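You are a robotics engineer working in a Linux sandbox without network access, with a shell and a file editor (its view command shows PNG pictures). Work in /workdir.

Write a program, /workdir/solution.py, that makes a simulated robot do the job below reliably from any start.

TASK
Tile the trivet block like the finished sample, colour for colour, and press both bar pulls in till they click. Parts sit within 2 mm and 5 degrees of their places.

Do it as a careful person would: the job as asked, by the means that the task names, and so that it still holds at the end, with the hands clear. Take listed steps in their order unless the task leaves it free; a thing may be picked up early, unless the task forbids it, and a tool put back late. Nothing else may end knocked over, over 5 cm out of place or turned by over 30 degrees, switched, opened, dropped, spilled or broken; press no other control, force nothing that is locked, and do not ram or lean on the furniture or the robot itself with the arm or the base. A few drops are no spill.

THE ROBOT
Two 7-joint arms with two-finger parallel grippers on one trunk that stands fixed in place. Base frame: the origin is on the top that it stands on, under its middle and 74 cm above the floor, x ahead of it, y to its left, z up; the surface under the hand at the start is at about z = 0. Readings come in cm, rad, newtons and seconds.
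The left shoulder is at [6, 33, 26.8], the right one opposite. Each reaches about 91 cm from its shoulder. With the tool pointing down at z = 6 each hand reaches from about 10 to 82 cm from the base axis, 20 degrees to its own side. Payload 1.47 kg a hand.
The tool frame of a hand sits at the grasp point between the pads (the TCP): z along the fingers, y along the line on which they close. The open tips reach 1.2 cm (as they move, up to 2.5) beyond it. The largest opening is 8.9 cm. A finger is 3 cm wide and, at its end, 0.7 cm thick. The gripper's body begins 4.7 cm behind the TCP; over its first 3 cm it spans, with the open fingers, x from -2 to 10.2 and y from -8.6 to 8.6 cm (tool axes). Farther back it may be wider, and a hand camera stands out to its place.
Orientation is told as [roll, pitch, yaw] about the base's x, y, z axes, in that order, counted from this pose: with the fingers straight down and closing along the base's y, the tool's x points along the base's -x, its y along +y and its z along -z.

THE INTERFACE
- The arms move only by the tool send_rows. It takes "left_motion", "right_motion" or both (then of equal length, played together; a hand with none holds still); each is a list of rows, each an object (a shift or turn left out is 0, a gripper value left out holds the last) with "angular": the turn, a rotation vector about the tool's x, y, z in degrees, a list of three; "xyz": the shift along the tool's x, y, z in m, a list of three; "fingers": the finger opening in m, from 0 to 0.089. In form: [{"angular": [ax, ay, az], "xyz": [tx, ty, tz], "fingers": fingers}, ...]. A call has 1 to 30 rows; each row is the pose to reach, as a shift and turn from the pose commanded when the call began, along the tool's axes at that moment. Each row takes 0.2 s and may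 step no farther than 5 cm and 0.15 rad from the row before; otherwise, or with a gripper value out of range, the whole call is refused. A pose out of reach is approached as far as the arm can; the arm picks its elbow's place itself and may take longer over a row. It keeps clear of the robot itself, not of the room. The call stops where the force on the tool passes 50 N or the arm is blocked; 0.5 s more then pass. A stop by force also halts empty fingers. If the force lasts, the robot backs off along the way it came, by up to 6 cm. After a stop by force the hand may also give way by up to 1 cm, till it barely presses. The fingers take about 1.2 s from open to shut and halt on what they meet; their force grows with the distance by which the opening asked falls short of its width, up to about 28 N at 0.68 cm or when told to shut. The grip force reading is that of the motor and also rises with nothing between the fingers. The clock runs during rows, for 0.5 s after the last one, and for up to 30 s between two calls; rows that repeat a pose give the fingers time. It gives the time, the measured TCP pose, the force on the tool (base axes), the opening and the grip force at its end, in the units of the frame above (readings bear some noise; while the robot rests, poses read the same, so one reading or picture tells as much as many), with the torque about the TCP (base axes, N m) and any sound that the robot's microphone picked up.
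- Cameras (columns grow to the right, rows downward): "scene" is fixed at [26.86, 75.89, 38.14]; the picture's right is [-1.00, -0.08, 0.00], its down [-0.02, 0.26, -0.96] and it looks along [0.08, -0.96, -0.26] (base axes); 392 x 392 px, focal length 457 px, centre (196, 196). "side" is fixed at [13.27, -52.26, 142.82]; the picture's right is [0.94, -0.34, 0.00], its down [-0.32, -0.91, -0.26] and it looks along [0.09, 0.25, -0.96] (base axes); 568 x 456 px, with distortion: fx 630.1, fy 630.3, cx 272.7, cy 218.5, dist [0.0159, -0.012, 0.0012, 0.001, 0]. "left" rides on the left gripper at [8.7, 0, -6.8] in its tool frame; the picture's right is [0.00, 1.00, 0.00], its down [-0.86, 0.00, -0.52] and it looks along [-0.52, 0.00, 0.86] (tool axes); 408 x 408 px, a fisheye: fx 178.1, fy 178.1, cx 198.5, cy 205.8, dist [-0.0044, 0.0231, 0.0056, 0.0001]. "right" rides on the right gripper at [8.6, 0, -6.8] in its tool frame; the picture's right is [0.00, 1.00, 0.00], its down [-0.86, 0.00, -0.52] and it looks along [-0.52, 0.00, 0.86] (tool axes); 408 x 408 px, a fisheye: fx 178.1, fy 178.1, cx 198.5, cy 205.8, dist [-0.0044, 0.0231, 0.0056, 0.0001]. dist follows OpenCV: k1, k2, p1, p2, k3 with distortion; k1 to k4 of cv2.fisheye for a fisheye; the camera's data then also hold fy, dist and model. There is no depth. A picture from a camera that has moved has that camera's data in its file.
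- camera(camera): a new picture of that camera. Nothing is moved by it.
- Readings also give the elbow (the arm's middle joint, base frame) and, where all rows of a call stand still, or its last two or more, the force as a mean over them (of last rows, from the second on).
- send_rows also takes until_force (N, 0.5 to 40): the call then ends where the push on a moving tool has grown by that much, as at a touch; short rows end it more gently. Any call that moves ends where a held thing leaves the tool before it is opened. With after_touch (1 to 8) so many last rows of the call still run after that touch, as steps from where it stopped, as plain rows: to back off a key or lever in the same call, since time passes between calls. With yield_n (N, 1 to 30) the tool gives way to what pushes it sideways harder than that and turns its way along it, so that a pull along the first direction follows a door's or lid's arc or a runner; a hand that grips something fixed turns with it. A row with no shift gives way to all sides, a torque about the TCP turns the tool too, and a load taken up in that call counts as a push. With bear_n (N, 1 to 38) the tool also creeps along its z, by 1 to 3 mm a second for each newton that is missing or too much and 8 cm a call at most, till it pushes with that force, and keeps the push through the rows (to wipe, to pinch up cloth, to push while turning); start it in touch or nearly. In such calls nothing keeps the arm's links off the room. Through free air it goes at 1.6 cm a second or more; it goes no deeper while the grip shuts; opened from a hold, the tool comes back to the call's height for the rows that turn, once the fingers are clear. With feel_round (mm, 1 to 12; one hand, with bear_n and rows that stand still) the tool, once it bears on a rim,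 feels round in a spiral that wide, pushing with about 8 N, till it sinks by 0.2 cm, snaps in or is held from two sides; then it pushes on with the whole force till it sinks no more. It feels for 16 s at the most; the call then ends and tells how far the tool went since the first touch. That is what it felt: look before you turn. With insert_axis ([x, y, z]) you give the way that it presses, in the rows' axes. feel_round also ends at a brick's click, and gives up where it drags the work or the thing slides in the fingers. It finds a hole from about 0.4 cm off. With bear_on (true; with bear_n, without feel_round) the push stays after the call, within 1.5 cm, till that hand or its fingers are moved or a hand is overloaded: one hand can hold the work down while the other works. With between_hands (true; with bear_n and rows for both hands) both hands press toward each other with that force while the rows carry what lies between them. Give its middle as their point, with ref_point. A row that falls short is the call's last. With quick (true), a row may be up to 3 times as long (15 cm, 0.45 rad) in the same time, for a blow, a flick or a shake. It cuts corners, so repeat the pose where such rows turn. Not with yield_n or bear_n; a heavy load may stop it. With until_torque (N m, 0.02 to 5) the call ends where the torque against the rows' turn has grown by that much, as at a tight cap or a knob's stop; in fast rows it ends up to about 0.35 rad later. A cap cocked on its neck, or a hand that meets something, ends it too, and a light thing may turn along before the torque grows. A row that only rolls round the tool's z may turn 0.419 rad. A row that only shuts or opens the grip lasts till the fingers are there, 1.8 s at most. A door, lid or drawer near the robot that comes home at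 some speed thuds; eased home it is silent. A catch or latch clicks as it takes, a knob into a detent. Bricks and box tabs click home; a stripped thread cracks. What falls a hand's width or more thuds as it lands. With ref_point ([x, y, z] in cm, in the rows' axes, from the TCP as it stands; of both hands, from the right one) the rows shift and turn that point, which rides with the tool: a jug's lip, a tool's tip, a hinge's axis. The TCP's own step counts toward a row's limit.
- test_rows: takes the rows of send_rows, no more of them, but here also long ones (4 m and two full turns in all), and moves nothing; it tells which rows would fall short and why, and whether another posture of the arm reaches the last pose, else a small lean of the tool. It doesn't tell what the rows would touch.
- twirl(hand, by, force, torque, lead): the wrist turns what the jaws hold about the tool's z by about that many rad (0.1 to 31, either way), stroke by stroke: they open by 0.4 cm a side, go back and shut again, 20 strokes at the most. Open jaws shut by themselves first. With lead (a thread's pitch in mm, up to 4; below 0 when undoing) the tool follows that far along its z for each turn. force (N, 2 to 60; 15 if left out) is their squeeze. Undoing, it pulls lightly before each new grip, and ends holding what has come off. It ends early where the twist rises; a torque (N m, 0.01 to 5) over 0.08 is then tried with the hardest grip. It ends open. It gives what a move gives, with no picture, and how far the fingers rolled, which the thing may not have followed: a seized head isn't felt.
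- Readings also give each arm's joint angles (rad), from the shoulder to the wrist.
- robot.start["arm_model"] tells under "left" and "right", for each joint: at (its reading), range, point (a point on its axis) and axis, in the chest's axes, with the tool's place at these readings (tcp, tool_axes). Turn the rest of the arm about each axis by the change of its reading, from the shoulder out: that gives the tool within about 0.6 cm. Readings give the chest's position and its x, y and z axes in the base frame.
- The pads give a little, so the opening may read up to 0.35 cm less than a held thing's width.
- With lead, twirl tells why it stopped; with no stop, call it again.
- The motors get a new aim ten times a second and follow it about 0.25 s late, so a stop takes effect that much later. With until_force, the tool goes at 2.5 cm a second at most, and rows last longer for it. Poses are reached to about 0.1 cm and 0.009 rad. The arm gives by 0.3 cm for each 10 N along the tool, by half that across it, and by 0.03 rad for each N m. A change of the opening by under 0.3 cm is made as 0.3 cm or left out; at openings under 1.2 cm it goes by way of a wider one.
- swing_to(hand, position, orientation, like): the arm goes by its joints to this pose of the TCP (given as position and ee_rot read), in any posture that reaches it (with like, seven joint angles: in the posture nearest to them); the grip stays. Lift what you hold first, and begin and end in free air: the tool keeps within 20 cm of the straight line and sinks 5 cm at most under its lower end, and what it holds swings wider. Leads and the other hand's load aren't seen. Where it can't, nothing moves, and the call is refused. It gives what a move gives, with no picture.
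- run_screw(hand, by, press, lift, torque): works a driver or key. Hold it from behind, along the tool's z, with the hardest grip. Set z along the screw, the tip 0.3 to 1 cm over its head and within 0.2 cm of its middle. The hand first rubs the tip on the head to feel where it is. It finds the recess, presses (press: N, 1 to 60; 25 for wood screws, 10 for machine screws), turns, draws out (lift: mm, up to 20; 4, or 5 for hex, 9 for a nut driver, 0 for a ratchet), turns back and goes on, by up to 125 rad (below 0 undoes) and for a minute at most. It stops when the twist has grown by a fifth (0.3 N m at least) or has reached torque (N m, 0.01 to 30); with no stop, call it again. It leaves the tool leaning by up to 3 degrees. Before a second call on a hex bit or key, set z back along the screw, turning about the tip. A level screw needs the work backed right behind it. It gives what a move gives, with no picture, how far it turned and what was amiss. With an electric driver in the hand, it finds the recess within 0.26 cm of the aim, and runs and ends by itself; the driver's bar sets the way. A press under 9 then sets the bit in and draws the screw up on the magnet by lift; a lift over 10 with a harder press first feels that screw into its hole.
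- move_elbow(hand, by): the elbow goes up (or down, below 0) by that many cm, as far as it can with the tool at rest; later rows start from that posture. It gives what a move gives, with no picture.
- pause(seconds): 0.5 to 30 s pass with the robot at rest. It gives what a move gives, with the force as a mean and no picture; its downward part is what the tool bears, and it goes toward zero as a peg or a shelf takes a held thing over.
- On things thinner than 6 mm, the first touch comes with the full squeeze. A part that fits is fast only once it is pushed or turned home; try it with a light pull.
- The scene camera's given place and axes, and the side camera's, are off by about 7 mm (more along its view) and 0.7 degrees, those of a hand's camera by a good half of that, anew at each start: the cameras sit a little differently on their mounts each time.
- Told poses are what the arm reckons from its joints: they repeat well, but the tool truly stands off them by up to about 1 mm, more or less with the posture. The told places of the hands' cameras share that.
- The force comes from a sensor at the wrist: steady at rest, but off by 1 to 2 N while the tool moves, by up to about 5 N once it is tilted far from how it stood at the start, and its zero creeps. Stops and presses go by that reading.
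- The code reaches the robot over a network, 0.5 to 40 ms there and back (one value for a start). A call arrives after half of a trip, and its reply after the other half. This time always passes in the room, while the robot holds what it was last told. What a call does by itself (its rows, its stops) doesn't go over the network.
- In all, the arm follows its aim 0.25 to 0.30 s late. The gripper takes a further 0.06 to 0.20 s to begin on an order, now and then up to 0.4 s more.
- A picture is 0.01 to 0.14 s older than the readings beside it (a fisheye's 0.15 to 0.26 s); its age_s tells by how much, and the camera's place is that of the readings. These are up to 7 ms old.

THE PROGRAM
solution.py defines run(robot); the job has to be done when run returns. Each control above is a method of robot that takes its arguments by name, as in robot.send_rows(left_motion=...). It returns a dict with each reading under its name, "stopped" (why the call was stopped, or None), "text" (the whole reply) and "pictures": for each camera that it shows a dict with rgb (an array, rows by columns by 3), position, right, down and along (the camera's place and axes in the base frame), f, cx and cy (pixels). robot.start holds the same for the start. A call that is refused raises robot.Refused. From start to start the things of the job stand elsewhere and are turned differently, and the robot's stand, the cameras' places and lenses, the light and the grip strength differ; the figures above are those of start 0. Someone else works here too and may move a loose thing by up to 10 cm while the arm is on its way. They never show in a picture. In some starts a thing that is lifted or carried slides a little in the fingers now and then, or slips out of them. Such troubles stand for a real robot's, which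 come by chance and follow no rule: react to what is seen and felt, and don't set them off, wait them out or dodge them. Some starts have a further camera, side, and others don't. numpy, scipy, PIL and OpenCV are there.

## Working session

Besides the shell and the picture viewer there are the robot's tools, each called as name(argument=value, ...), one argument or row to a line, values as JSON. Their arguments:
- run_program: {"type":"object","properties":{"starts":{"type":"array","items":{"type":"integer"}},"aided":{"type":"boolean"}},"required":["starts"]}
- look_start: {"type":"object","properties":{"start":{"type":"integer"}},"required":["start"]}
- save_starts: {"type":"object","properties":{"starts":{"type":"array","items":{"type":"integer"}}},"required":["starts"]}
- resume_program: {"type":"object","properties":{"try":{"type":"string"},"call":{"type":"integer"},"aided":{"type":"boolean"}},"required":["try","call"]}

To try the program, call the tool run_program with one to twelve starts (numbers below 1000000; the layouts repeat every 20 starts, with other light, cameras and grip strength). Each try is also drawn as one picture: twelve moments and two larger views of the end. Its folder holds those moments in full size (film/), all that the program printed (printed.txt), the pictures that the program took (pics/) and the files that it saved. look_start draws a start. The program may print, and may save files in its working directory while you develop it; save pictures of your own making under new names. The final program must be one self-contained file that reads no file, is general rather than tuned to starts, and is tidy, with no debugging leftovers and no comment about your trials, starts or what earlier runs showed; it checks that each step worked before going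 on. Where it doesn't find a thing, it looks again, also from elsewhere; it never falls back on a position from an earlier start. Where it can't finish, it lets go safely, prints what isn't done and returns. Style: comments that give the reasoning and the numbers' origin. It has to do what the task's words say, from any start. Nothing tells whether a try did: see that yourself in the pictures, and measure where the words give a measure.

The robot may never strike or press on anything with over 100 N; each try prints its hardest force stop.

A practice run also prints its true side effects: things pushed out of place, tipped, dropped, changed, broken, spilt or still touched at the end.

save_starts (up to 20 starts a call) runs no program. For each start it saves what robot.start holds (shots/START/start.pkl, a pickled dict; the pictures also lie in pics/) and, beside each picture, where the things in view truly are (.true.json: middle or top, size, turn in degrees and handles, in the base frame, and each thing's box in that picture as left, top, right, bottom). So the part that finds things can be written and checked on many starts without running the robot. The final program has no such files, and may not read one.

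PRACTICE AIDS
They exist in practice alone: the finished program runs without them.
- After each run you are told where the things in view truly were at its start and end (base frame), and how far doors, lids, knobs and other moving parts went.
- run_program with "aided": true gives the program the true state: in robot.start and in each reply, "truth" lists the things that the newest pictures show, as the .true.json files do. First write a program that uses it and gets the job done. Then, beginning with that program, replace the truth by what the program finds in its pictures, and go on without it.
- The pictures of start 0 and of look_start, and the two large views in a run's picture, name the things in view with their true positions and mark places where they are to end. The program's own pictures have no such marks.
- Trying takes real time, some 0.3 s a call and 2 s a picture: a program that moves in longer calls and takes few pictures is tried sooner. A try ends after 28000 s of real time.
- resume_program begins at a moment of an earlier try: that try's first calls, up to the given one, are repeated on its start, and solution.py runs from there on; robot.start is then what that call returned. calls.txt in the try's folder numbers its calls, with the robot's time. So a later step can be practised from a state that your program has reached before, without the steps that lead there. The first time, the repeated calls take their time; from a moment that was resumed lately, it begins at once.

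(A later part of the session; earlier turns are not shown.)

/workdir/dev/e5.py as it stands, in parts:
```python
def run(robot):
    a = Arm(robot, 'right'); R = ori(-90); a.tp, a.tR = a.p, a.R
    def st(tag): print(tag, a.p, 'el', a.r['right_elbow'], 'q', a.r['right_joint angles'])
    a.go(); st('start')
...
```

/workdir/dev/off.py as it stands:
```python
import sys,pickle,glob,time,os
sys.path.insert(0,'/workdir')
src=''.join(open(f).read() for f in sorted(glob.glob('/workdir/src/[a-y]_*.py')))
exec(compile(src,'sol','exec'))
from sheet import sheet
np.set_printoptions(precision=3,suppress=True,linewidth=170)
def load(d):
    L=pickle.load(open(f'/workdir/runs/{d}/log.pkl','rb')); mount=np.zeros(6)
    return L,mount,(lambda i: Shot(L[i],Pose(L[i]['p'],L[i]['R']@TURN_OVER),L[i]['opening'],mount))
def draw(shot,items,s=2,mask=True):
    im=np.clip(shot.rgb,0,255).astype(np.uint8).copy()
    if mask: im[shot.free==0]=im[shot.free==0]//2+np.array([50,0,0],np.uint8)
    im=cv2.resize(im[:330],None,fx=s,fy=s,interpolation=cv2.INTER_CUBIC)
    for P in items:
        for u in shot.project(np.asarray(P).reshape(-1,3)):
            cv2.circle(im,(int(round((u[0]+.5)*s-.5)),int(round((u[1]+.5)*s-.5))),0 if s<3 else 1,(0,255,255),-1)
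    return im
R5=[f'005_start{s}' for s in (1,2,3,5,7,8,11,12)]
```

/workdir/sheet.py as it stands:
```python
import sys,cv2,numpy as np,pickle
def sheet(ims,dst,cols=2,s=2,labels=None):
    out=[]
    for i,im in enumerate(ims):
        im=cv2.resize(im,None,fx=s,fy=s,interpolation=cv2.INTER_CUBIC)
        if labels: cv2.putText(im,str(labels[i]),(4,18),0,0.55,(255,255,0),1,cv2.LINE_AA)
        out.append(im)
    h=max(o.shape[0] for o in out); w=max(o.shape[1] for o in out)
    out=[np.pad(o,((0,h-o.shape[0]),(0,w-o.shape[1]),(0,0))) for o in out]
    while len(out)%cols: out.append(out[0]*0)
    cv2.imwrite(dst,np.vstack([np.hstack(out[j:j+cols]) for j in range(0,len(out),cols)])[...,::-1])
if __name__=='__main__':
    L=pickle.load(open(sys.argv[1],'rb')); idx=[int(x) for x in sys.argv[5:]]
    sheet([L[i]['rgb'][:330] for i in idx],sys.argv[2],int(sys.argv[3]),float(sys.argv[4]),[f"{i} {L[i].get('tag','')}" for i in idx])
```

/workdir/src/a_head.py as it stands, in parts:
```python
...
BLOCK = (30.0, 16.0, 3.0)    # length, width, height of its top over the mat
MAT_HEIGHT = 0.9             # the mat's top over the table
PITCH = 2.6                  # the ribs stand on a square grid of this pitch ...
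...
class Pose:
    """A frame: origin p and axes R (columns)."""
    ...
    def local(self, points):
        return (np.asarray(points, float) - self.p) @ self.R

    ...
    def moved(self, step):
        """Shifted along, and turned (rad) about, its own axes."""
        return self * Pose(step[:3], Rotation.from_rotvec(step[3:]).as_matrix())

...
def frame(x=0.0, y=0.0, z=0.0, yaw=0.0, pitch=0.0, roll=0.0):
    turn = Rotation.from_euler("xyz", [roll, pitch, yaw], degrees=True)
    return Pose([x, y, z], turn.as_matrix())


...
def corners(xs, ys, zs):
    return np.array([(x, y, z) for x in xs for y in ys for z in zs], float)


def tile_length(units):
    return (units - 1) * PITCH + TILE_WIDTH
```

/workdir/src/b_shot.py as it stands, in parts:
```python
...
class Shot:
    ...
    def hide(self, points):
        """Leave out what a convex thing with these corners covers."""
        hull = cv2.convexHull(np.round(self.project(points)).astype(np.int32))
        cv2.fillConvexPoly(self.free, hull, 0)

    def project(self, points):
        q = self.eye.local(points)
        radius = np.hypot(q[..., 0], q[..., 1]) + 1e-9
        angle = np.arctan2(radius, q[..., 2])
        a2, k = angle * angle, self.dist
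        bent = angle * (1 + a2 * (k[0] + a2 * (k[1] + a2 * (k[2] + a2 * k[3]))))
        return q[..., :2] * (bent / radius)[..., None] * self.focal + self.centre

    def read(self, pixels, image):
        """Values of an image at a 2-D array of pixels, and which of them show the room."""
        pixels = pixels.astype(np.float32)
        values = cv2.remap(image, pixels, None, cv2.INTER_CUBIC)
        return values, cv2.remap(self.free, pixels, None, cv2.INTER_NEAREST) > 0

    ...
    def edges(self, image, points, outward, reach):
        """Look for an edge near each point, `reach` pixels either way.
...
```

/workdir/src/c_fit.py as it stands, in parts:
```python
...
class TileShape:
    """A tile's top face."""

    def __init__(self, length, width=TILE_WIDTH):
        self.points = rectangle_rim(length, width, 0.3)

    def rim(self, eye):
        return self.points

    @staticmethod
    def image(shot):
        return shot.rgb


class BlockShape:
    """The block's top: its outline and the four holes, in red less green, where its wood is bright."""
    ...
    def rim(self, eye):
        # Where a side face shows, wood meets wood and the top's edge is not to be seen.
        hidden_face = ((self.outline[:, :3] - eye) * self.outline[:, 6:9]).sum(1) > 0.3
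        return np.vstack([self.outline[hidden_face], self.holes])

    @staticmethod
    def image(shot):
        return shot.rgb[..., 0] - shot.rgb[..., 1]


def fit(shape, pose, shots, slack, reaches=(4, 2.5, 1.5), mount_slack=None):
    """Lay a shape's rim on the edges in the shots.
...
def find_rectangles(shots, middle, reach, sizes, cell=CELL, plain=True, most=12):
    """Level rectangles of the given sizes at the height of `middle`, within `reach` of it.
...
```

View /workdir/v/a.png

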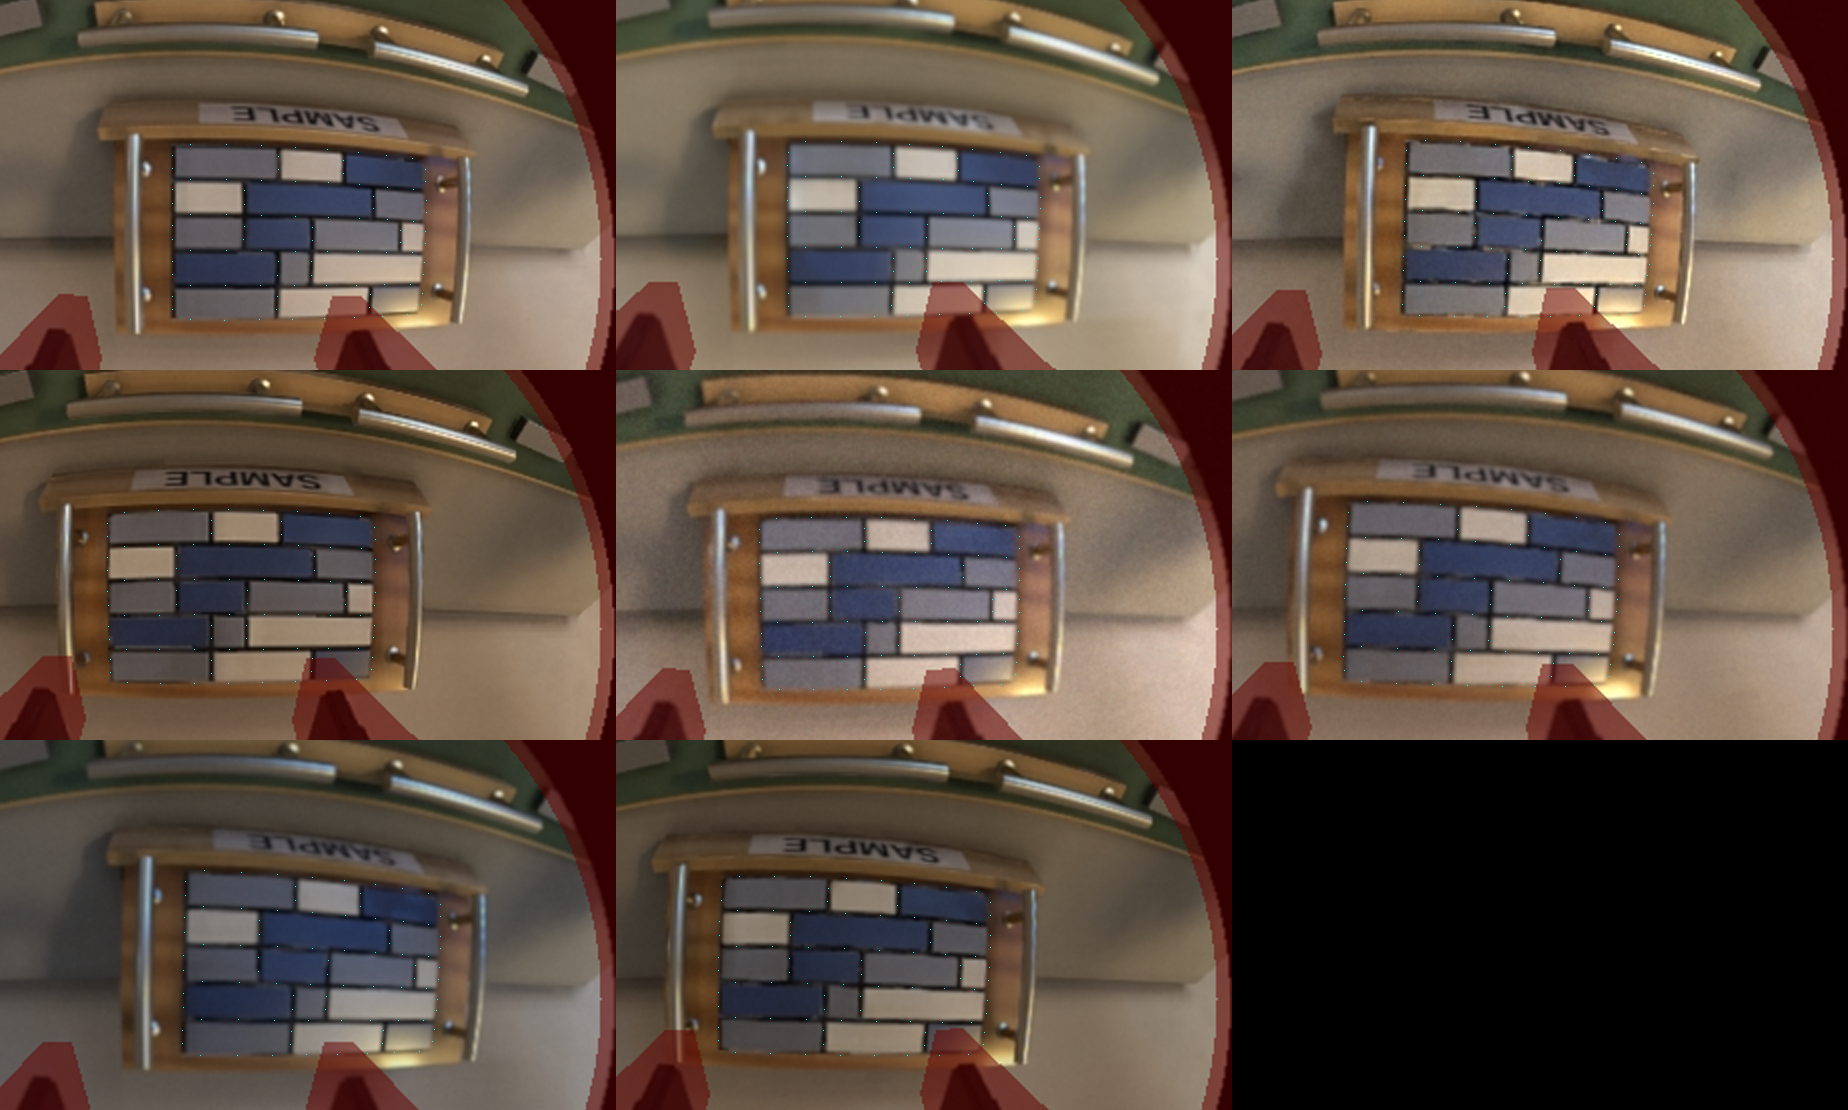

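```bash
cd /workdir && cat > dev/o3.py <<'E'
from off import *
NAME={'square tile':1,'short tile':2,'medium tile':3,'long tile':4}
SZ=[(tile_length(n),2.2) for n in (1,2,3,4)]
for d in R5:
    L,mount,S=load(d); m,p,R=pickle.load(open(f'/workdir/v/cal_{d}.pkl','rb')); mount[:]=m; b=Pose(p,R)
    for i,y in ((5,6),(7,-50)):
        t0=time.time(); s=S(i); T=[t for t in L[i]['reply']['truth'] if t['name'] in NAME]
        H=find_rectangles([s],np.array([32,y,1.9]),18,SZ)
        good=[];bad=[]
        for sc,k,ps in H:
            if sc<0.1: break
            f,sup=fit(TileShape(SZ[k][0]),ps,[s],(.3,.3,0,0,0,4),reaches=(2.5,1.5))
            t=min(T,key=lambda t:np.linalg.norm(t['centre'][:2]-f.p[:2])); e=f.p[:2]-t['centre'][:2]
            if np.linalg.norm(e)<0.5 and NAME[t['name']]==k+1: good.append((sc,min(sup.values()),*e,(f.yaw-t['yaw']+45)%90-45))
            else: bad.append((round(sc,2),k+1,f.p[:2].round(0).tolist(),round(float(min(sup.values(),default=0)),2)))
        g=np.array(good); print(d,i,len(g),'minscore %.2f minsup %.2f'%(g[:,0].min(),g[:,1].min()),'maxerr',abs(g[:,2:]).max(0),bad[:4],round(time.time()-t0,1))
E
cd dev && python3 o3.py
```

```text
005_start1 5 7 minscore 0.47 minsup 1.00 maxerr [0.088 0.061 0.276] [(0.63, 2, [41.0, 10.0], 1.0), (0.52, 4, [35.0, 2.0], 0.76), (0.45, 4, [41.0, 2.0], 0.76), (0.44, 4, [30.0, 2.0], 0.76)] 1.0
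005_start1 7 8 minscore 0.36 minsup 0.64 maxerr [0.048 0.039 0.717] [(0.44, 3, [36.0, -53.0], 0.68), (0.38, 3, [30.0, -53.0], 0.68), (0.36, 4, [41.0, -43.0], 0.43), (0.36, 4, [35.0, -57.0], 0.29)] 1.0
005_start2 5 7 minscore 0.45 minsup 1.00 maxerr [0.054 0.107 0.552] [(0.61, 2, [41.0, 12.0], 1.0), (0.51, 4, [35.0, 4.0], 0.79), (0.43, 4, [41.0, 4.0], 0.76), (0.41, 4, [30.0, 4.0], 0.76)] 1.0
005_start2 7 8 minscore 0.33 minsup 0.86 maxerr [0.073 0.119 0.798] [(0.44, 3, [35.0, -51.0], 0.72), (0.37, 3, [29.0, -51.0], 0.64), (0.35, 4, [35.0, -55.0], 0.0), (0.34, 4, [40.0, -42.0], 0.14)] 1.0
005_start3 5 7 minscore 0.47 minsup 0.69 maxerr [0.059 0.06  0.895] [(0.6, 2, [41.0, 11.0], 1.0), (0.48, 4, [35.0, 3.0], 0.76), (0.41, 4, [30.0, 3.0], 0.76), (0.4, 4, [41.0, 3.0], 0.76)] 1.0
005_start3 7 8 minscore 0.31 minsup 0.76 maxerr [0.092 0.135 0.557] [(0.42, 3, [35.0, -52.0], 0.68), (0.35, 4, [41.0, -42.0], 0.57), (0.35, 3, [30.0, -52.0], 0.68), (0.33, 4, [35.0, -56.0], 0.0)] 1.0
005_start5 5 7 minscore 0.45 minsup 0.94 maxerr [0.052 0.048 0.39 ] [(0.62, 2, [41.0, 10.0], 1.0), (0.51, 4, [35.0, 2.0], 0.76), (0.44, 4, [30.0, 2.0], 0.76), (0.43, 4, [41.0, 2.0], 0.76)] 1.0
005_start5 7 8 minscore 0.34 minsup 0.43 maxerr [0.031 0.149 0.621] [(0.44, 3, [36.0, -53.0], 0.72), (0.38, 3, [30.0, -53.0], 0.64), (0.35, 4, [41.0, -43.0], 0.43), (0.31, 4, [35.0, -56.0], 0.0)] 1.0
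005_start7 5 7 minscore 0.35 minsup 0.88 maxerr [0.129 0.128 0.506] [(0.55, 2, [41.0, 10.0], 1.0), (0.48, 4, [35.0, 2.0], 0.79), (0.36, 4, [30.0, 2.0], 0.82), (0.34, 4, [41.0, 2.0], 0.7)] 1.0
005_start7 7 8 minscore 0.19 minsup 0.72 maxerr [0.054 0.124 1.486] [(0.35, 3, [36.0, -53.0], 0.84), (0.3, 3, [30.0, -53.0], 0.76), (0.3, 4, [35.0, -57.0], 0.61), (0.29, 4, [41.0, -43.0], 0.57)] 1.0
005_start8 5 7 minscore 0.42 minsup 1.00 maxerr [0.114 0.108 0.493] [(0.59, 2, [40.0, 12.0], 0.94), (0.49, 4, [35.0, 4.0], 0.79), (0.41, 4, [29.0, 4.0], 0.76), (0.4, 4, [40.0, 4.0], 0.76)] 1.0
005_start8 7 8 minscore 0.29 minsup 0.76 maxerr [0.028 0.059 0.977] [(0.4, 3, [35.0, -51.0], 0.72), (0.34, 3, [30.0, -51.0], 0.68), (0.33, 4, [41.0, -42.0], 0.43), (0.31, 4, [35.0, -55.0], 0.0)] 1.1
005_start11 5 7 minscore 0.43 minsup 1.00 maxerr [0.075 0.088 0.48 ] [(0.61, 2, [41.0, 11.0], 1.0), (0.51, 4, [35.0, 3.0], 0.76), (0.42, 4, [30.0, 3.0], 0.76), (0.41, 4, [41.0, 3.0], 0.76)] 1.0
005_start11 7 8 minscore 0.34 minsup 0.92 maxerr [0.097 0.075 0.352] [(0.45, 3, [35.0, -52.0], 0.68), (0.37, 4, [41.0, -42.0], 0.0), (0.37, 3, [30.0, -52.0], 0.6), (0.35, 4, [35.0, -55.0], 0.0)] 1.1
005_start12 5 7 minscore 0.46 minsup 1.00 maxerr [0.201 0.107 0.653] [(0.62, 2, [40.0, 11.0], 1.0), (0.5, 4, [35.0, 3.0], 0.76), (0.42, 4, [29.0, 3.0], 0.76), (0.4, 4, [40.0, 3.0], 0.76)] 1.1
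005_start12 7 8 minscore 0.34 minsup 0.88 maxerr [0.115 0.116 0.986] [(0.45, 3, [35.0, -51.0], 0.68), (0.39, 3, [30.0, -52.0], 0.64), (0.37, 4, [41.0, -42.0], 0.43), (0.35, 4, [35.0, -55.0], 0.0)] 1.1
```

```bash
cd /workdir && cat > dev/o4.py <<'E'
from off import *
NAME={'square tile':1,'short tile':2,'medium tile':3,'long tile':4}
for d in R5:
    L,mount,S=load(d); m,p,R=pickle.load(open(f'/workdir/v/cal_{d}.pkl','rb')); mount[:]=m; b=Pose(p,R)
    E={'hover':[],'low':[],'after':[],'blk':[]}
    for i,l in enumerate(L):
        if l['tag'] not in E: continue
        s=S(i); T=[t for t in l['reply']['truth'] if t['name'] in NAME]
        t=min(T,key=lambda t:np.linalg.norm(t['centre'][:2]-l['p'][:2])-(t['centre'][2]>5)*9); n=NAME[t['name']]
        if np.linalg.norm(t['centre'][:2]-l['p'][:2])>1: continue
        tp=frame(*t['centre'][:2],t['centre'][2]+.5,(t['yaw']+135)%90-135)
        if l['tag']=='low':
            t0=s.hand*frame(0,0,-2.05)
            f,sup=fit(TileShape(tile_length(n)),t0,[s],(.3,.05,.1,0,2,0),reaches=(5,2.5,1.5))
            s.hide(f(corners((-tile_length(n)/2-.2,tile_length(n)/2+.2),(-1.3,1.3),(0,-1.1))))
            f2,sup2=fit(BlockShape(),b,[s],(.2,.2,0,0,0,.5),reaches=(4,2))
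            E['blk'].append([*(f2(b.local(tp.p))-tp.p)[:2],f2.yaw-b.yaw,min(sup2.values()),len(sup2)])
        else: f,sup=fit(TileShape(tile_length(n)),tp.moved([.1,.1,0,0,0,0]),[s],(.3,.3,0,0,0,3))
        E[l['tag']].append([*(f.p-tp.p),f.tilt,min(sup.values()),np.mean(list(sup.values()))])
    for k,v in E.items():
        v=np.array(v); print(d,k.ljust(5),len(v),'mean',v.mean(0).round(2),'sd',v.std(0)[:-2].round(2),'max',abs(v).max(0)[:-2].round(2),'min',v.min(0)[-2:].round(2))
E
cd dev && python3 o4.py
```

```text
005_start1 hover 15 mean [-0.07  0.01  0.    0.    0.8   0.94] sd [0.04 0.05 0.   0.  ] max [0.15 0.11 0.   0.  ] min [0.   0.74]
005_start1 low   14 mean [-0.06 -0.11 -0.03  1.2   0.83  0.95] sd [0.04 0.11 0.06 0.62] max [0.12 0.24 0.14 2.31] min [0.   0.72]
005_start1 after 14 mean [-0.07 -0.05  0.    0.    0.74  0.92] sd [0.03 0.09 0.   0.  ] max [0.12 0.21 0.   0.  ] min [0.   0.71]
005_start1 blk   14 mean [-0.03 -0.    0.1   0.86  3.57] sd [0.04 0.06 0.14] max [0.09 0.16 0.41] min [0.61 3.  ]
005_start2 hover 15 mean [-0.03  0.12  0.    0.    0.7   0.92] sd [0.08 0.15 0.   0.  ] max [0.22 0.38 0.   0.  ] min [0.   0.73]
005_start2 low   15 mean [ 0.   -0.08 -0.05  1.95  0.96  0.98] sd [0.03 0.06 0.06 0.89] max [0.07 0.16 0.12 3.49] min [0.8  0.93]
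005_start2 after 15 mean [-0.06 -0.01  0.    0.    0.76  0.93] sd [0.05 0.1  0.   0.  ] max [0.17 0.23 0.   0.  ] min [0.   0.66]
005_start2 blk   15 mean [-0.01  0.06 -0.01  0.48  3.47] sd [0.09 0.13 0.44] max [0.28 0.42 1.33] min [0. 3.]
005_start3 hover 15 mean [-0.01 -0.03  0.    0.    0.79  0.94] sd [0.08 0.1  0.   0.  ] max [0.18 0.23 0.   0.  ] min [0.   0.74]
005_start3 low   15 mean [ 0.01 -0.12 -0.01  1.35  0.97  0.99] sd [0.04 0.06 0.07 0.9 ] max [0.07 0.23 0.12 3.35] min [0.7  0.92]
005_start3 after 15 mean [-0.04 -0.08  0.    0.    0.77  0.92] sd [0.03 0.09 0.   0.  ] max [0.1  0.25 0.   0.  ] min [0.   0.64]
005_start3 blk   15 mean [-0.    0.08  0.02  0.83  3.53] sd [0.07 0.05 0.17] max [0.21 0.18 0.3 ] min [0.43 3.  ]
005_start5 hover 15 mean [-0.    0.02  0.    0.    0.79  0.94] sd [0.05 0.1  0.   0.  ] max [0.11 0.17 0.   0.  ] min [0.   0.73]
005_start5 low   14 mean [-0.02 -0.12 -0.04  1.23  0.93  0.98] sd [0.04 0.06 0.07 0.8 ] max [0.08 0.23 0.16 3.08] min [0.6 0.9]
005_start5 after 14 mean [-0.02 -0.06  0.    0.    0.73  0.92] sd [0.04 0.09 0.   0.  ] max [0.12 0.23 0.   0.  ] min [0.   0.69]
005_start5 blk   14 mean [-0.    0.04  0.07  0.81  3.64] sd [0.05 0.07 0.15] max [0.12 0.19 0.34] min [0. 3.]
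005_start7 hover 15 mean [0.02 0.04 0.   0.   0.83 0.94] sd [0.04 0.08 0.   0.  ] max [0.1  0.17 0.   0.  ] min [0.   0.71]
005_start7 low   13 mean [ 0.   -0.09 -0.01  1.6   0.86  0.96] sd [0.03 0.04 0.06 0.55] max [0.06 0.18 0.12 2.9 ] min [0.25 0.78]
005_start7 after 13 mean [ 0.   -0.03  0.    0.    0.77  0.92] sd [0.03 0.09 0.   0.  ] max [0.06 0.2  0.   0.  ] min [0.14 0.69]
005_start7 blk   13 mean [0.01 0.02 0.01 0.58 3.69] sd [0.06 0.1  0.21] max [0.12 0.26 0.39] min [0. 3.]
005_start8 hover 15 mean [-0.01  0.04  0.    0.    0.81  0.94] sd [0.04 0.09 0.   0.  ] max [0.08 0.21 0.   0.  ] min [0.   0.73]
005_start8 low   15 mean [ 0.   -0.1  -0.02  1.59  0.92  0.98] sd [0.03 0.07 0.06 0.91] max [0.06 0.2  0.19 2.8 ] min [0.3  0.82]
005_start8 after 15 mean [-0.01  0.    0.    0.    0.71  0.91] sd [0.06 0.1  0.   0.  ] max [0.12 0.21 0.   0.  ] min [0.  0.7]
005_start8 blk   15 mean [-0.03  0.01  0.04  0.78  3.47] sd [0.06 0.06 0.16] max [0.16 0.11 0.48] min [0. 3.]
005_start11 hover 15 mean [-0.04  0.04  0.    0.    0.87  0.96] sd [0.06 0.09 0.   0.  ] max [0.15 0.19 0.   0.  ] min [0.   0.74]
005_start11 low   15 mean [-0.05 -0.1  -0.04  1.24  0.91  0.97] sd [0.05 0.07 0.07 0.65] max [0.14 0.25 0.16 2.4 ] min [0.56 0.89]
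005_start11 after 15 mean [-0.09 -0.03  0.    0.    0.74  0.92] sd [0.04 0.09 0.   0.  ] max [0.16 0.22 0.   0.  ] min [0.   0.58]
005_start11 blk   15 mean [-0.02  0.04  0.14  0.63  3.4 ] sd [0.05 0.05 0.19] max [0.1  0.13 0.45] min [0. 3.]
005_start12 hover 15 mean [-0.07 -0.06  0.    0.    0.9   0.97] sd [0.06 0.08 0.   0.  ] max [0.19 0.23 0.   0.  ] min [0.29 0.77]
005_start12 low   15 mean [-0.05 -0.14 -0.04  1.42  0.85  0.95] sd [0.03 0.14 0.08 1.13] max [0.1  0.3  0.21 4.3 ] min [0.4  0.73]
005_start12 after 15 mean [-0.05 -0.05  0.    0.    0.7   0.9 ] sd [0.03 0.07 0.   0.  ] max [0.1  0.19 0.   0.  ] min [0.   0.55]
005_start12 blk   15 mean [ 0.04  0.01 -0.    0.89  3.53] sd [0.05 0.05 0.11] max [0.17 0.12 0.24] min [0.5 3. ]
```

```bash
cd /workdir && cat > dev/o5.py <<'E'
from off import *
NAME={'square tile':1,'short tile':2,'medium tile':3,'long tile':4}
def resid(shape,f,s,reach=3):
    rim=shape.rim(f.local(s.eye.p)); px,nrm,seen,ok=s.edges(shape.image(s),(f(rim[:,:3]),rim[:,3:6]@f.R.T),rim[:,6:9]@f.R.T,reach)
    r=((px-s.project(f(rim[:,:3])))*nrm).sum(1)
    return [np.median(r[ok&(rim[:,9]==k)]) if (ok&(rim[:,9]==k)).any() else np.nan for k in range(5)]
import warnings; warnings.simplefilter('ignore')
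for d in R5:
    L,mount,S=load(d); m,p,R=pickle.load(open(f'/workdir/v/cal_{d}.pkl','rb')); mount[:]=m; b=Pose(p,R)
    print(d,'block',np.nanmean([resid(BlockShape(),b,S(i)) for i in (0,3,4,6,8,9,10)],0).round(2),end=' ')
    for i in (5,7):
        s=S(i); rr=[]
        for t in L[i]['reply']['truth']:
            if t['name'] in NAME and abs(t['centre'][1]-(6 if i==5 else -50))<12:
                rr.append(resid(TileShape(tile_length(NAME[t['name']])),frame(*t['centre'][:2],1.9,(t['yaw']+135)%90-135),s))
        print('tiles',np.nanmean(rr,0)[:4].round(2),end=' ')
    rr=[]
    for i,l in enumerate(L):
        if l['tag']=='low':
            s=S(i); T=[t for t in l['reply']['truth'] if t['name'] in NAME and t['centre'][2]>5]
            if T: rr.append(resid(TileShape(tile_length(NAME[T[0]['name']])),Pose(np.array(T[0]['centre'])+[0,0,.5],s.hand.R),s,5))
    print('hand',np.nanmedian(rr,0)[:4].round(2))
L,mount,S=load(R5[1]); m,p,R=pickle.load(open(f'/workdir/v/cal_{R5[1]}.pkl','rb')); mount[:]=m; b=Pose(p,R)
ims=[]
for i in (12,15,18,24,27,36):
    s=S(i); T=[t for t in L[i]['reply']['truth'] if t['name'] in NAME and t['centre'][2]>5][0]
    f=Pose(np.array(T['centre'])+[0,0,.5],s.hand.R)
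    ims.append(draw(s,[f(TileShape(tile_length(NAME[T['name']])).points[:,:3]),b(BlockShape().rim(b.local(s.eye.p))[:,:3])],4,False)[480:1200,480:1120])
sheet(ims,'/workdir/v/a.png',3,1)
E
cd dev && python3 o5.py
```

```text
005_start1 block [ 0.14  0.09 -0.07 -0.17  0.14] tiles [ 0.01 -0.13 -0.54  0.49] tiles [-0.18  0.12 -0.11  0.18] hand [ 0.33 -2.18 -1.46  1.37]
005_start2 block [ 0.19  0.17 -0.06 -0.11  0.27] tiles [-0.31  0.43  0.04  0.28] tiles [-0.38  0.58 -0.03  0.23] hand [-0.79 -1.64 -0.15  0.08]
005_start3 block [ 0.17  0.09 -0.07 -0.14  0.09] tiles [ 0.14 -0.12  0.16 -0.1 ] tiles [ 0.5  -0.57 -0.15  0.17] hand [-0.06 -2.07 -0.31  0.  ]
005_start5 block [ 0.09  0.07 -0.07 -0.15  0.11] tiles [-0.09 -0.01 -0.19  0.11] tiles [-0.54  0.58 -0.1   0.08] hand [-0.14 -1.63 -0.76  0.49]
005_start7 block [ 0.16  0.19 -0.03 -0.02  0.24] tiles [-0.1   0.28 -0.35  0.67] tiles [-0.39  0.46  0.13 -0.  ] hand [-0.39 -2.01 -0.05  0.22]
005_start8 block [ 0.3   0.25 -0.06 -0.2   0.29] tiles [-0.05  0.23 -0.46  0.78] tiles [ 0.09  0.11  0.1  -0.03] hand [-0.18 -1.91 -0.25  0.08]
005_start11 block [ 0.27  0.2  -0.11 -0.23  0.23] tiles [ 0.23 -0.21 -0.1   0.3 ] tiles [-0.08  0.17 -0.41  0.48] hand [-0.23 -1.53 -1.38  1.42]
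005_start12 block [ 0.18  0.15 -0.11 -0.17  0.17] tiles [ 0.31 -0.45 -1.31  1.31] tiles [-0.49  0.69 -0.6   0.63] hand [ 0.48 -2.32 -1.21  0.94]
```

View /workdir/v/a.png

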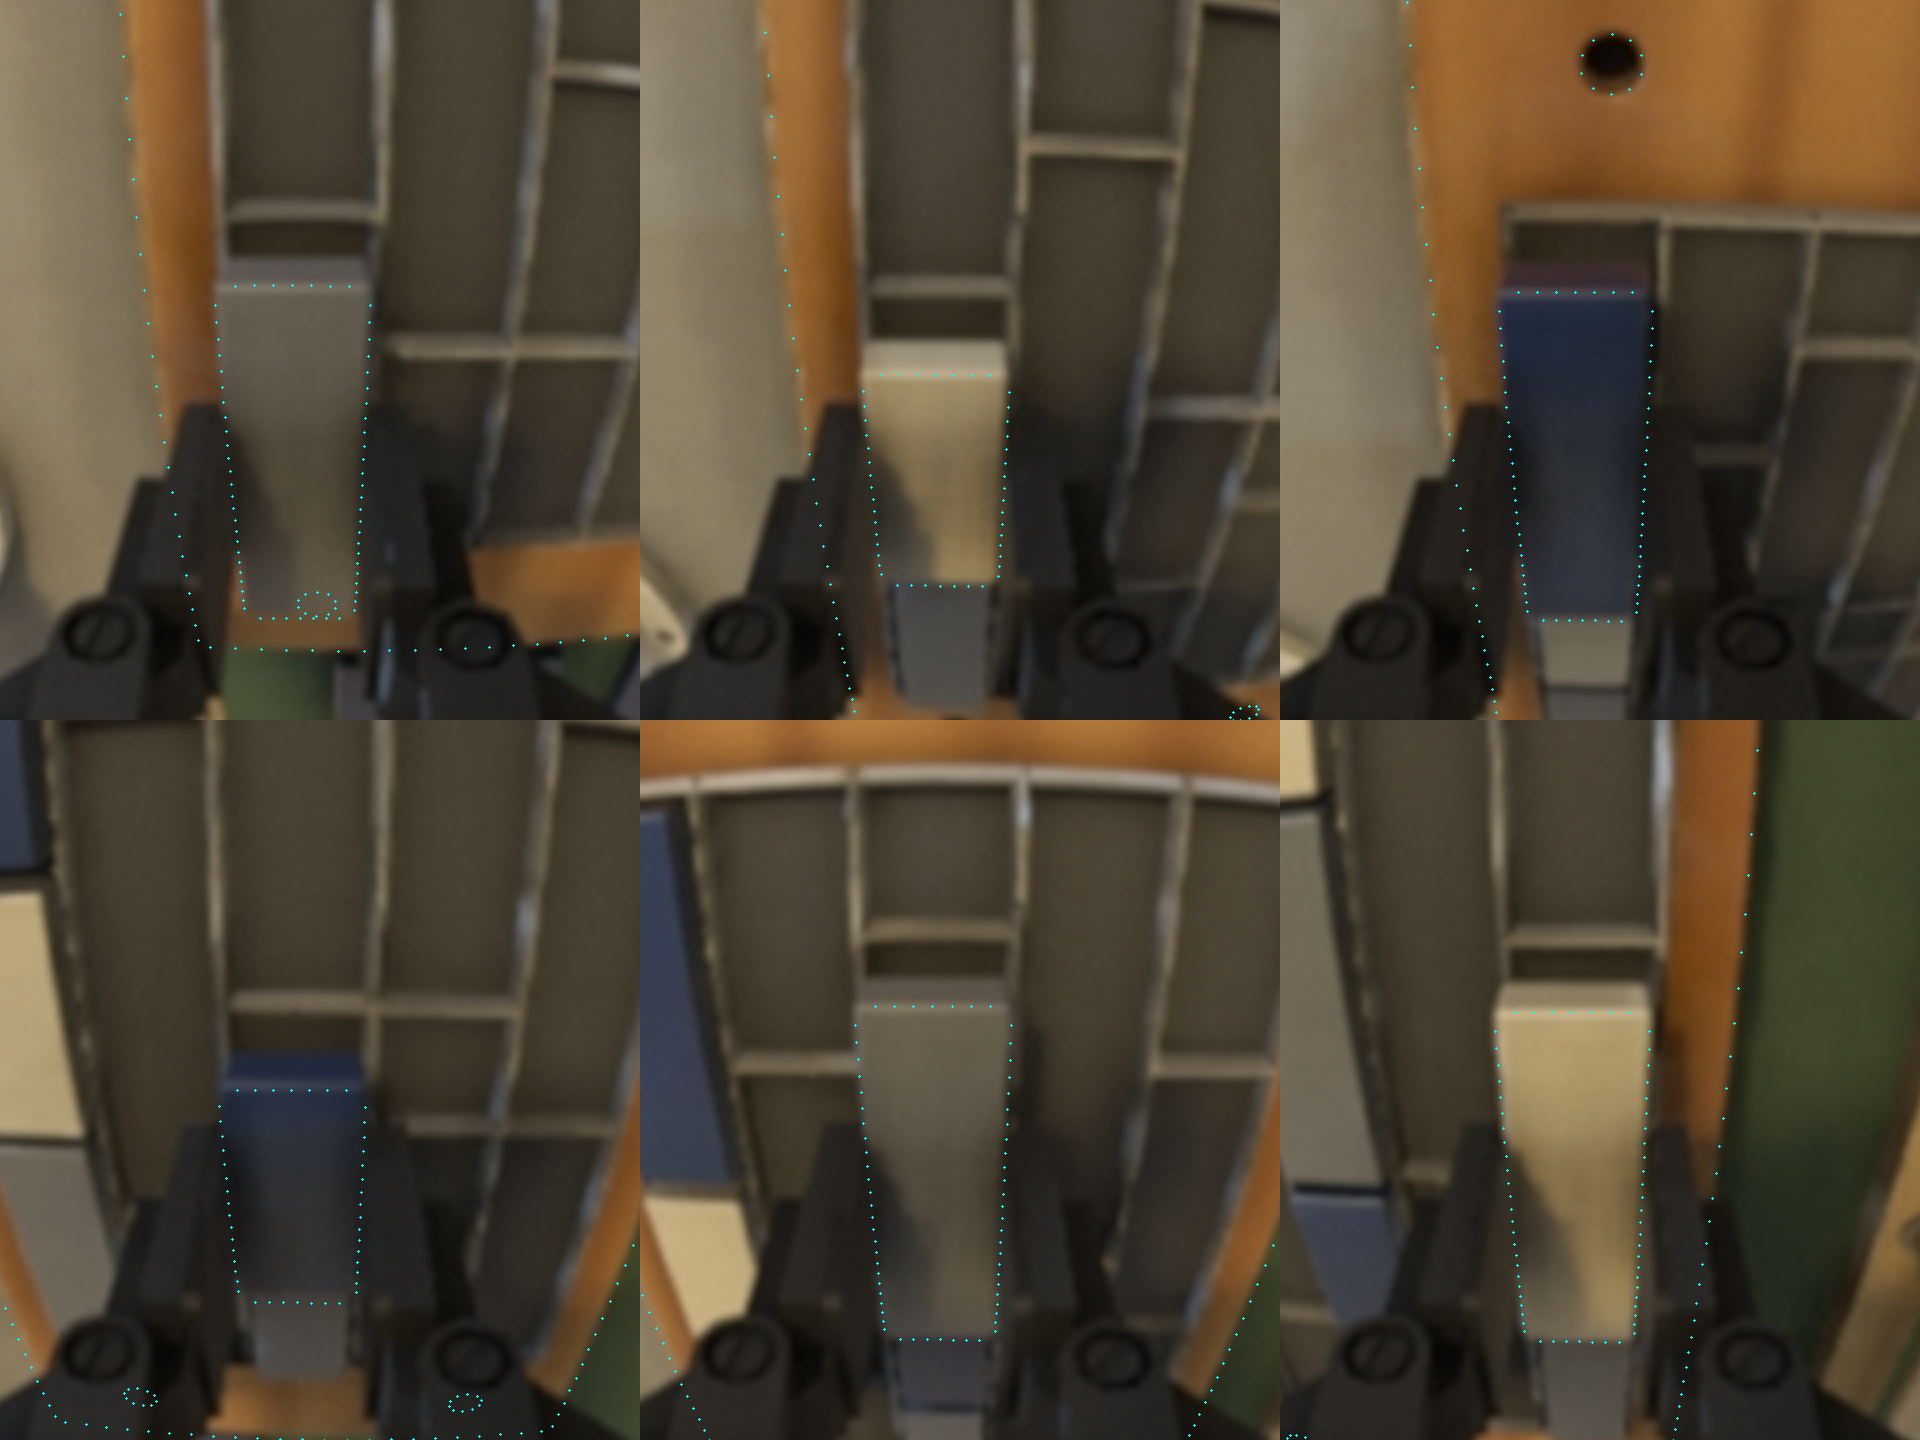

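```bash
cd /workdir && cat > dev/o6.py <<'E'
from off import *
NAME={'square tile':1,'short tile':2,'medium tile':3,'long tile':4}
import warnings; warnings.simplefilter('ignore')
def resid(shape,f,s,reach=3):
    rim=shape.rim(f.local(s.eye.p)); px,nrm,seen,ok=s.edges(shape.image(s),(f(rim[:,:3]),rim[:,3:6]@f.R.T),rim[:,6:9]@f.R.T,reach)
    r=((px-s.project(f(rim[:,:3])))*nrm).sum(1)
    return ' '.join('%d:%5.2f(%2d/%2d)'%(k,np.median(r[ok&(rim[:,9]==k)]),(ok&(rim[:,9]==k)).sum(),(seen&(rim[:,9]==k)).sum()) for k in range(5))
d=R5[1]
L,mount,S=load(d); m,p,R=pickle.load(open(f'/workdir/v/cal_{d}.pkl','rb')); mount[:]=m; b=Pose(p,R)
for i,l in enumerate(L):
    if l['tag'] in('low',) or i in (0,3,4,6,8,9,10):
        s=S(i); s.hide(s.hand(corners((-5.2,5.2),(-1.3,1.3),(-2,-3.1)))) if i>10 else 0
        f2,sup2=fit(BlockShape(),b,[s],(.2,.2,0,0,0,.5),reaches=(4,2))
        print(i,l['p'],(f2(b.local(l['p']))-l['p'])[:2].round(2),round(f2.yaw-b.yaw,2),resid(BlockShape(),b,s),l['reply'].get('right_joint angles',''))
print({k:v for k,v in L[12].items() if k not in('rgb','reply')})
E
cd dev && python3 o6.py
```

```text
0 [ 37.97 -21.97  24.04] [ 0.02 -0.02] -0.02 0: 0.44(23/23) 1: 0.30(23/23) 2: 0.21(43/43) 3:-0.04(43/43) 4: 0.41(40/40) 
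3 [ 39.95 -22.01  13.98] [0.01 0.01] 0.03 0: 0.01(13/13) 1: 0.09(13/13) 2: 0.11(43/43) 3:  nan( 0/ 0) 4: 0.35(20/20) 
4 [ 32.96 -22.05  12.99] [-0.02  0.02] 0.06 0: 0.11(22/22) 1: 0.31(21/21) 2:-0.40(43/43) 3: 0.04(33/38) 4: 0.27(40/40) 
6 [ 29.97 -27.97  13.01] [-0.   -0.07] -0.04 0: 0.42(18/18) 1:  nan( 0/ 0) 2:-0.10(35/35) 3:-0.17(26/26) 4: 0.11(10/10) 
8 [ 26.96 -21.97  16.03] [-0.01  0.01] 0.01 0: 0.17(23/23) 1: 0.24(23/23) 2:-0.01(32/32) 3: 0.09(43/43) 4: 0.31(36/40) 
9 [ 23.98 -22.01  12.97] [0.01 0.01] 0.11 0: 0.08(23/23) 1: 0.45(23/23) 2:-0.04(43/43) 3:-0.23(27/27) 4: 0.33(40/40) 
10 [ 27.   -21.99  13.05] [-0.01 -0.03] -0.14 0: 0.13(23/23) 1:-0.39( 8/ 8) 2:-0.17(29/29) 3:-0.37(29/29) 4: 0.13(38/40) 
12 [ 21.79 -26.61   8.41] [0.03 0.14] -0.46 0:  nan( 0/ 0) 1:  nan( 0/ 0) 2:-0.65(28/28) 3:-0.98(20/21) 4:-0.26( 6/ 6) 
15 [ 21.8  -20.04   8.38] [-0.09 -0.1 ] -0.31 0:  nan( 0/ 0) 1:  nan( 0/ 0) 2:-0.80(28/28) 3: 0.49(20/20) 4:-0.16(14/20) 
18 [ 21.77 -13.51   8.39] [-0.04  0.02] -0.13 0:  nan( 0/ 0) 1: 0.24(23/23) 2:-0.54(24/24) 3: 0.14(12/12) 4: 0.27(20/20) 
21 [ 26.94 -27.99   8.38] [-0.06  0.  ] -0.07 0:  nan( 0/ 0) 1:  nan( 0/ 0) 2:-0.66(27/27) 3:-2.15(25/25) 4:  nan( 0/ 0) 
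24 [ 27.03 -22.7    8.39] [-0.03  0.24] -0.18 0:-0.98( 6/ 6) 1:  nan( 0/ 0) 2:-0.55(27/27) 3:-1.45(26/26) 4:  nan( 0/ 0) 
27 [ 26.97 -16.26   8.42] [-0.03 -0.05] 0.1 0:  nan( 0/ 0) 1:-0.65(23/23) 2:-1.08(24/24) 3:-0.53(24/24) 4:-0.19(20/20) 
30 [ 27.07 -11.06   8.41] [-0.14  0.06] -0.27 0:  nan( 0/ 0) 1:  nan( 0/ 0) 2:-1.89(17/17) 3:-1.15(16/16) 4: 0.37(20/20) 
33 [ 32.03 -26.57   8.44] [0.29 0.24] 1.41 0:  nan( 0/ 0) 1:  nan( 0/ 0) 2:-0.24(21/21) 3:-2.61(18/25) 4:-0.10( 2/ 3) 
36 [ 32.23 -18.75   8.48] [ 0.05 -0.1 ] 0.07 0:  nan( 0/ 0) 1:-1.56(11/11) 2: 0.22(19/19) 3:-2.22(25/25) 4:-0.88(15/15) 
39 [ 32.19 -12.35   8.39] [0.04 0.04] 0.44 0:  nan( 0/ 0) 1:  nan( 0/ 0) 2:-0.46(10/10) 3:-1.52(18/22) 4: 0.05(17/17) 
42 [ 24.41 -28.     8.4 ] [-0.    0.14] -0.59 0:  nan( 0/ 0) 1:  nan( 0/ 0) 2:-0.34(28/28) 3:-1.39(24/24) 4:-0.25( 6/ 6) 
45 [ 24.39 -19.99   8.35] [-0.11 -0.03] -0.43 0:  nan( 0/ 0) 1:  nan( 0/ 0) 2:-1.07(28/28) 3:-2.24(23/23) 4: 0.01(20/24) 
50 [ 29.63 -26.58   8.43] [-0.03  0.  ] 0.08 0:  nan( 0/ 0) 1:  nan( 0/ 0) 2:-0.75(25/25) 3: 0.03(25/25) 4:  nan( 0/ 0) 
53 [ 29.57 -21.59   8.4 ] [-0.06 -0.06] 0.13 0:  nan( 0/ 0) 1:  nan( 0/ 0) 2:-1.35(25/25) 3:-0.18(25/25) 4:-0.86( 6/ 6) 
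56 [ 29.49 -14.86   8.4 ] [-0.02  0.01] 0.11 0:  nan( 0/ 0) 1: 0.17(23/23) 2:-0.49(19/19) 3: 0.01(24/24) 4: 0.01(20/20) 
{'position': array([ 21.81, -17.83,  15.01]), 'right': array([ 1.   ,  0.002, -0.002]), 'down': array([ 0.002, -0.857,  0.516]), 'along': array([-0.001, -0.516, -0.857]), 'f': 178.1, 'cx': 198.5, 'cy': 205.8, 'fy': 178.1, 'dist': array([-0.004,  0.023,  0.006,  0.   ]), 'model': 'fisheye', 'age_s': 0.226, 'tag': 'low', 'p': array([ 21.79, -26.61,   8.41]), 'R': array([[-0.002,  1.   ,  0.   ],
       [ 1.   ,  0.002, -0.002],
       [-0.002,  0.   , -1.   ]]), 'opening': 2.2, 'cam': 'right'}
```

```bash
cd /workdir && python3 - <<'E'
s=open('src/c_fit.py').read()
a=s.index("        # Where a side face shows, wood"); b=s.index("    @staticmethod\n    def image(shot):\n        return shot.rgb[..., 0]")
s=s[:a]+'''        # Where a side face shows, wood meets wood and the top's edge is not to be seen.
        inside = ((self.outline[:, :3] - eye) * self.outline[:, 6:9]).sum(1)
        outline = self.outline[inside > 0.3]
        # The edge is rounded: the outline is where the line of sight grazes it.
        slant = np.arctan2(inside[inside > 0.3], eye[2])[:, None]
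        outline[:, :3] += BLOCK_ROUNDING * ((np.cos(slant) - 1) * outline[:, 6:9] + (np.sin(slant) - 1) * [0, 0, 1])
        return np.vstack([outline, self.holes])

'''+s[b:]
open('src/c_fit.py','w').write(s)
s=open('src/a_head.py').read()
s=s.replace("MAT_HEIGHT = 0.9 ","BLOCK_ROUNDING = 0.3         # radius of its edges\nMAT_HEIGHT = 0.9 ")
open('src/a_head.py','w').write(s)
E
cat > dev/o7.py <<'E'
import off
from off import *
import warnings; warnings.simplefilter('ignore')
def resid(shape,f,s,reach=3):
    rim=shape.rim(f.local(s.eye.p)); px,nrm,seen,ok=s.edges(shape.image(s),(f(rim[:,:3]),rim[:,3:6]@f.R.T),rim[:,6:9]@f.R.T,reach)
    r=((px-s.project(f(rim[:,:3])))*nrm).sum(1)
    return [np.median(r[ok&(rim[:,9]==k)]) for k in range(5)]
D=[load(d) for d in R5]
for rho,bias in ((0,0),(.2,0),(.3,0),(.2,.02),(.3,.02),(.3,.04),(.4,.03)):
    off.BLOCK_ROUNDING=rho; off.BLOCK=(30+2*bias,16+2*bias,3); off.HOLE=(12.9,4.8,.49-bias)
    A=[];B=[];E=[];M=[];G=[]
    for d,(L,mount,S) in zip(R5,D):
        m,p,R=pickle.load(open(f'/workdir/v/cal_{d}.pkl','rb')); mount[:]=m; b=Pose(p,R); sh=[S(i) for i in (0,3,4,6,8,9,10)]
        b,sup=fit(BlockShape(),b,sh,(1,1,0,0,0,3),reaches=(3,2,2),mount_slack=(.4,.4,.4,.6,.6,.6)); M.append(mount.copy())
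        A+=[resid(BlockShape(),b,s) for s in sh]
        for i,l in enumerate(L):
            if l['tag']=='low':
                s=S(i); s.hide(s.hand(corners((-5.2,5.2),(-1.3,1.3),(-2,-3.1)))); B.append(resid(BlockShape(),b,s))
                f2,sup2=fit(BlockShape(),b,[s],(.2,.2,0,0,0,.5),reaches=(4,2)); E.append([*(f2(b.local(l['p']))-l['p'])[:2],f2.yaw-b.yaw])
    print(rho,bias,np.nanmean(A,0).round(2),np.sqrt(np.nanmean(np.square(A))).round(3),np.nanmean(B,0).round(2),np.sqrt(np.nanmean(np.square(B))).round(3),'sd',np.std(E,0),'max',np.abs(E).max(0).round(2),np.mean(M,0))
E
cd dev && python3 o7.py
```

```text
0 0 [ 0.19  0.15 -0.08 -0.14  0.19] 0.272 [-0.4  -0.08 -0.44 -0.42 -0.08] 0.725 sd [0.065 0.074 0.235] max [0.29 0.28 1.41] [ 0.081  0.106 -0.348  0.001 -0.002 -0.001]
0.2 0 [0.25 0.21 0.03 0.01 0.23] 0.288 [-0.46  0.12 -0.32 -0.28 -0.06] 0.732 sd [0.068 0.109 0.263] max [0.31 0.4  1.5 ] [ 0.07   0.039 -0.252  0.    -0.001 -0.002]
0.3 0 [0.24 0.22 0.06 0.07 0.29] 0.306 [-0.56  0.2  -0.3  -0.25 -0.11] 0.773 sd [0.07  0.131 0.288] max [0.31 0.44 1.48] [ 0.066  0.002 -0.199  0.    -0.    -0.002]
0.2 0.02 [ 0.27  0.24 -0.02 -0.05  0.05] 0.275 [-0.52  0.   -0.34 -0.3  -0.29] 0.727 sd [0.065 0.102 0.256] max [0.3  0.36 1.45] [ 0.075  0.056 -0.279  0.001 -0.001 -0.001]
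0.3 0.02 [0.28 0.25 0.02 0.01 0.08] 0.282 [-0.43  0.09 -0.31 -0.25 -0.24] 0.738 sd [0.067 0.124 0.275] max [0.3  0.43 1.44] [ 0.069  0.021 -0.227  0.    -0.001 -0.001]
0.3 0.04 [ 0.3   0.27 -0.02 -0.05 -0.1 ] 0.291 [-0.41 -0.04 -0.33 -0.27 -0.46] 0.767 sd [0.065 0.117 0.265] max [0.3  0.41 1.47] [ 0.075  0.039 -0.254  0.001 -0.002 -0.   ]
0.4 0.03 [0.28 0.26 0.03 0.03 0.06] 0.283 [-0.58  0.1  -0.31 -0.24 -0.36] 0.794 sd [0.068 0.143 0.296] max [0.31 0.47 1.53] [ 0.066 -0.008 -0.187  0.    -0.001 -0.001]
```

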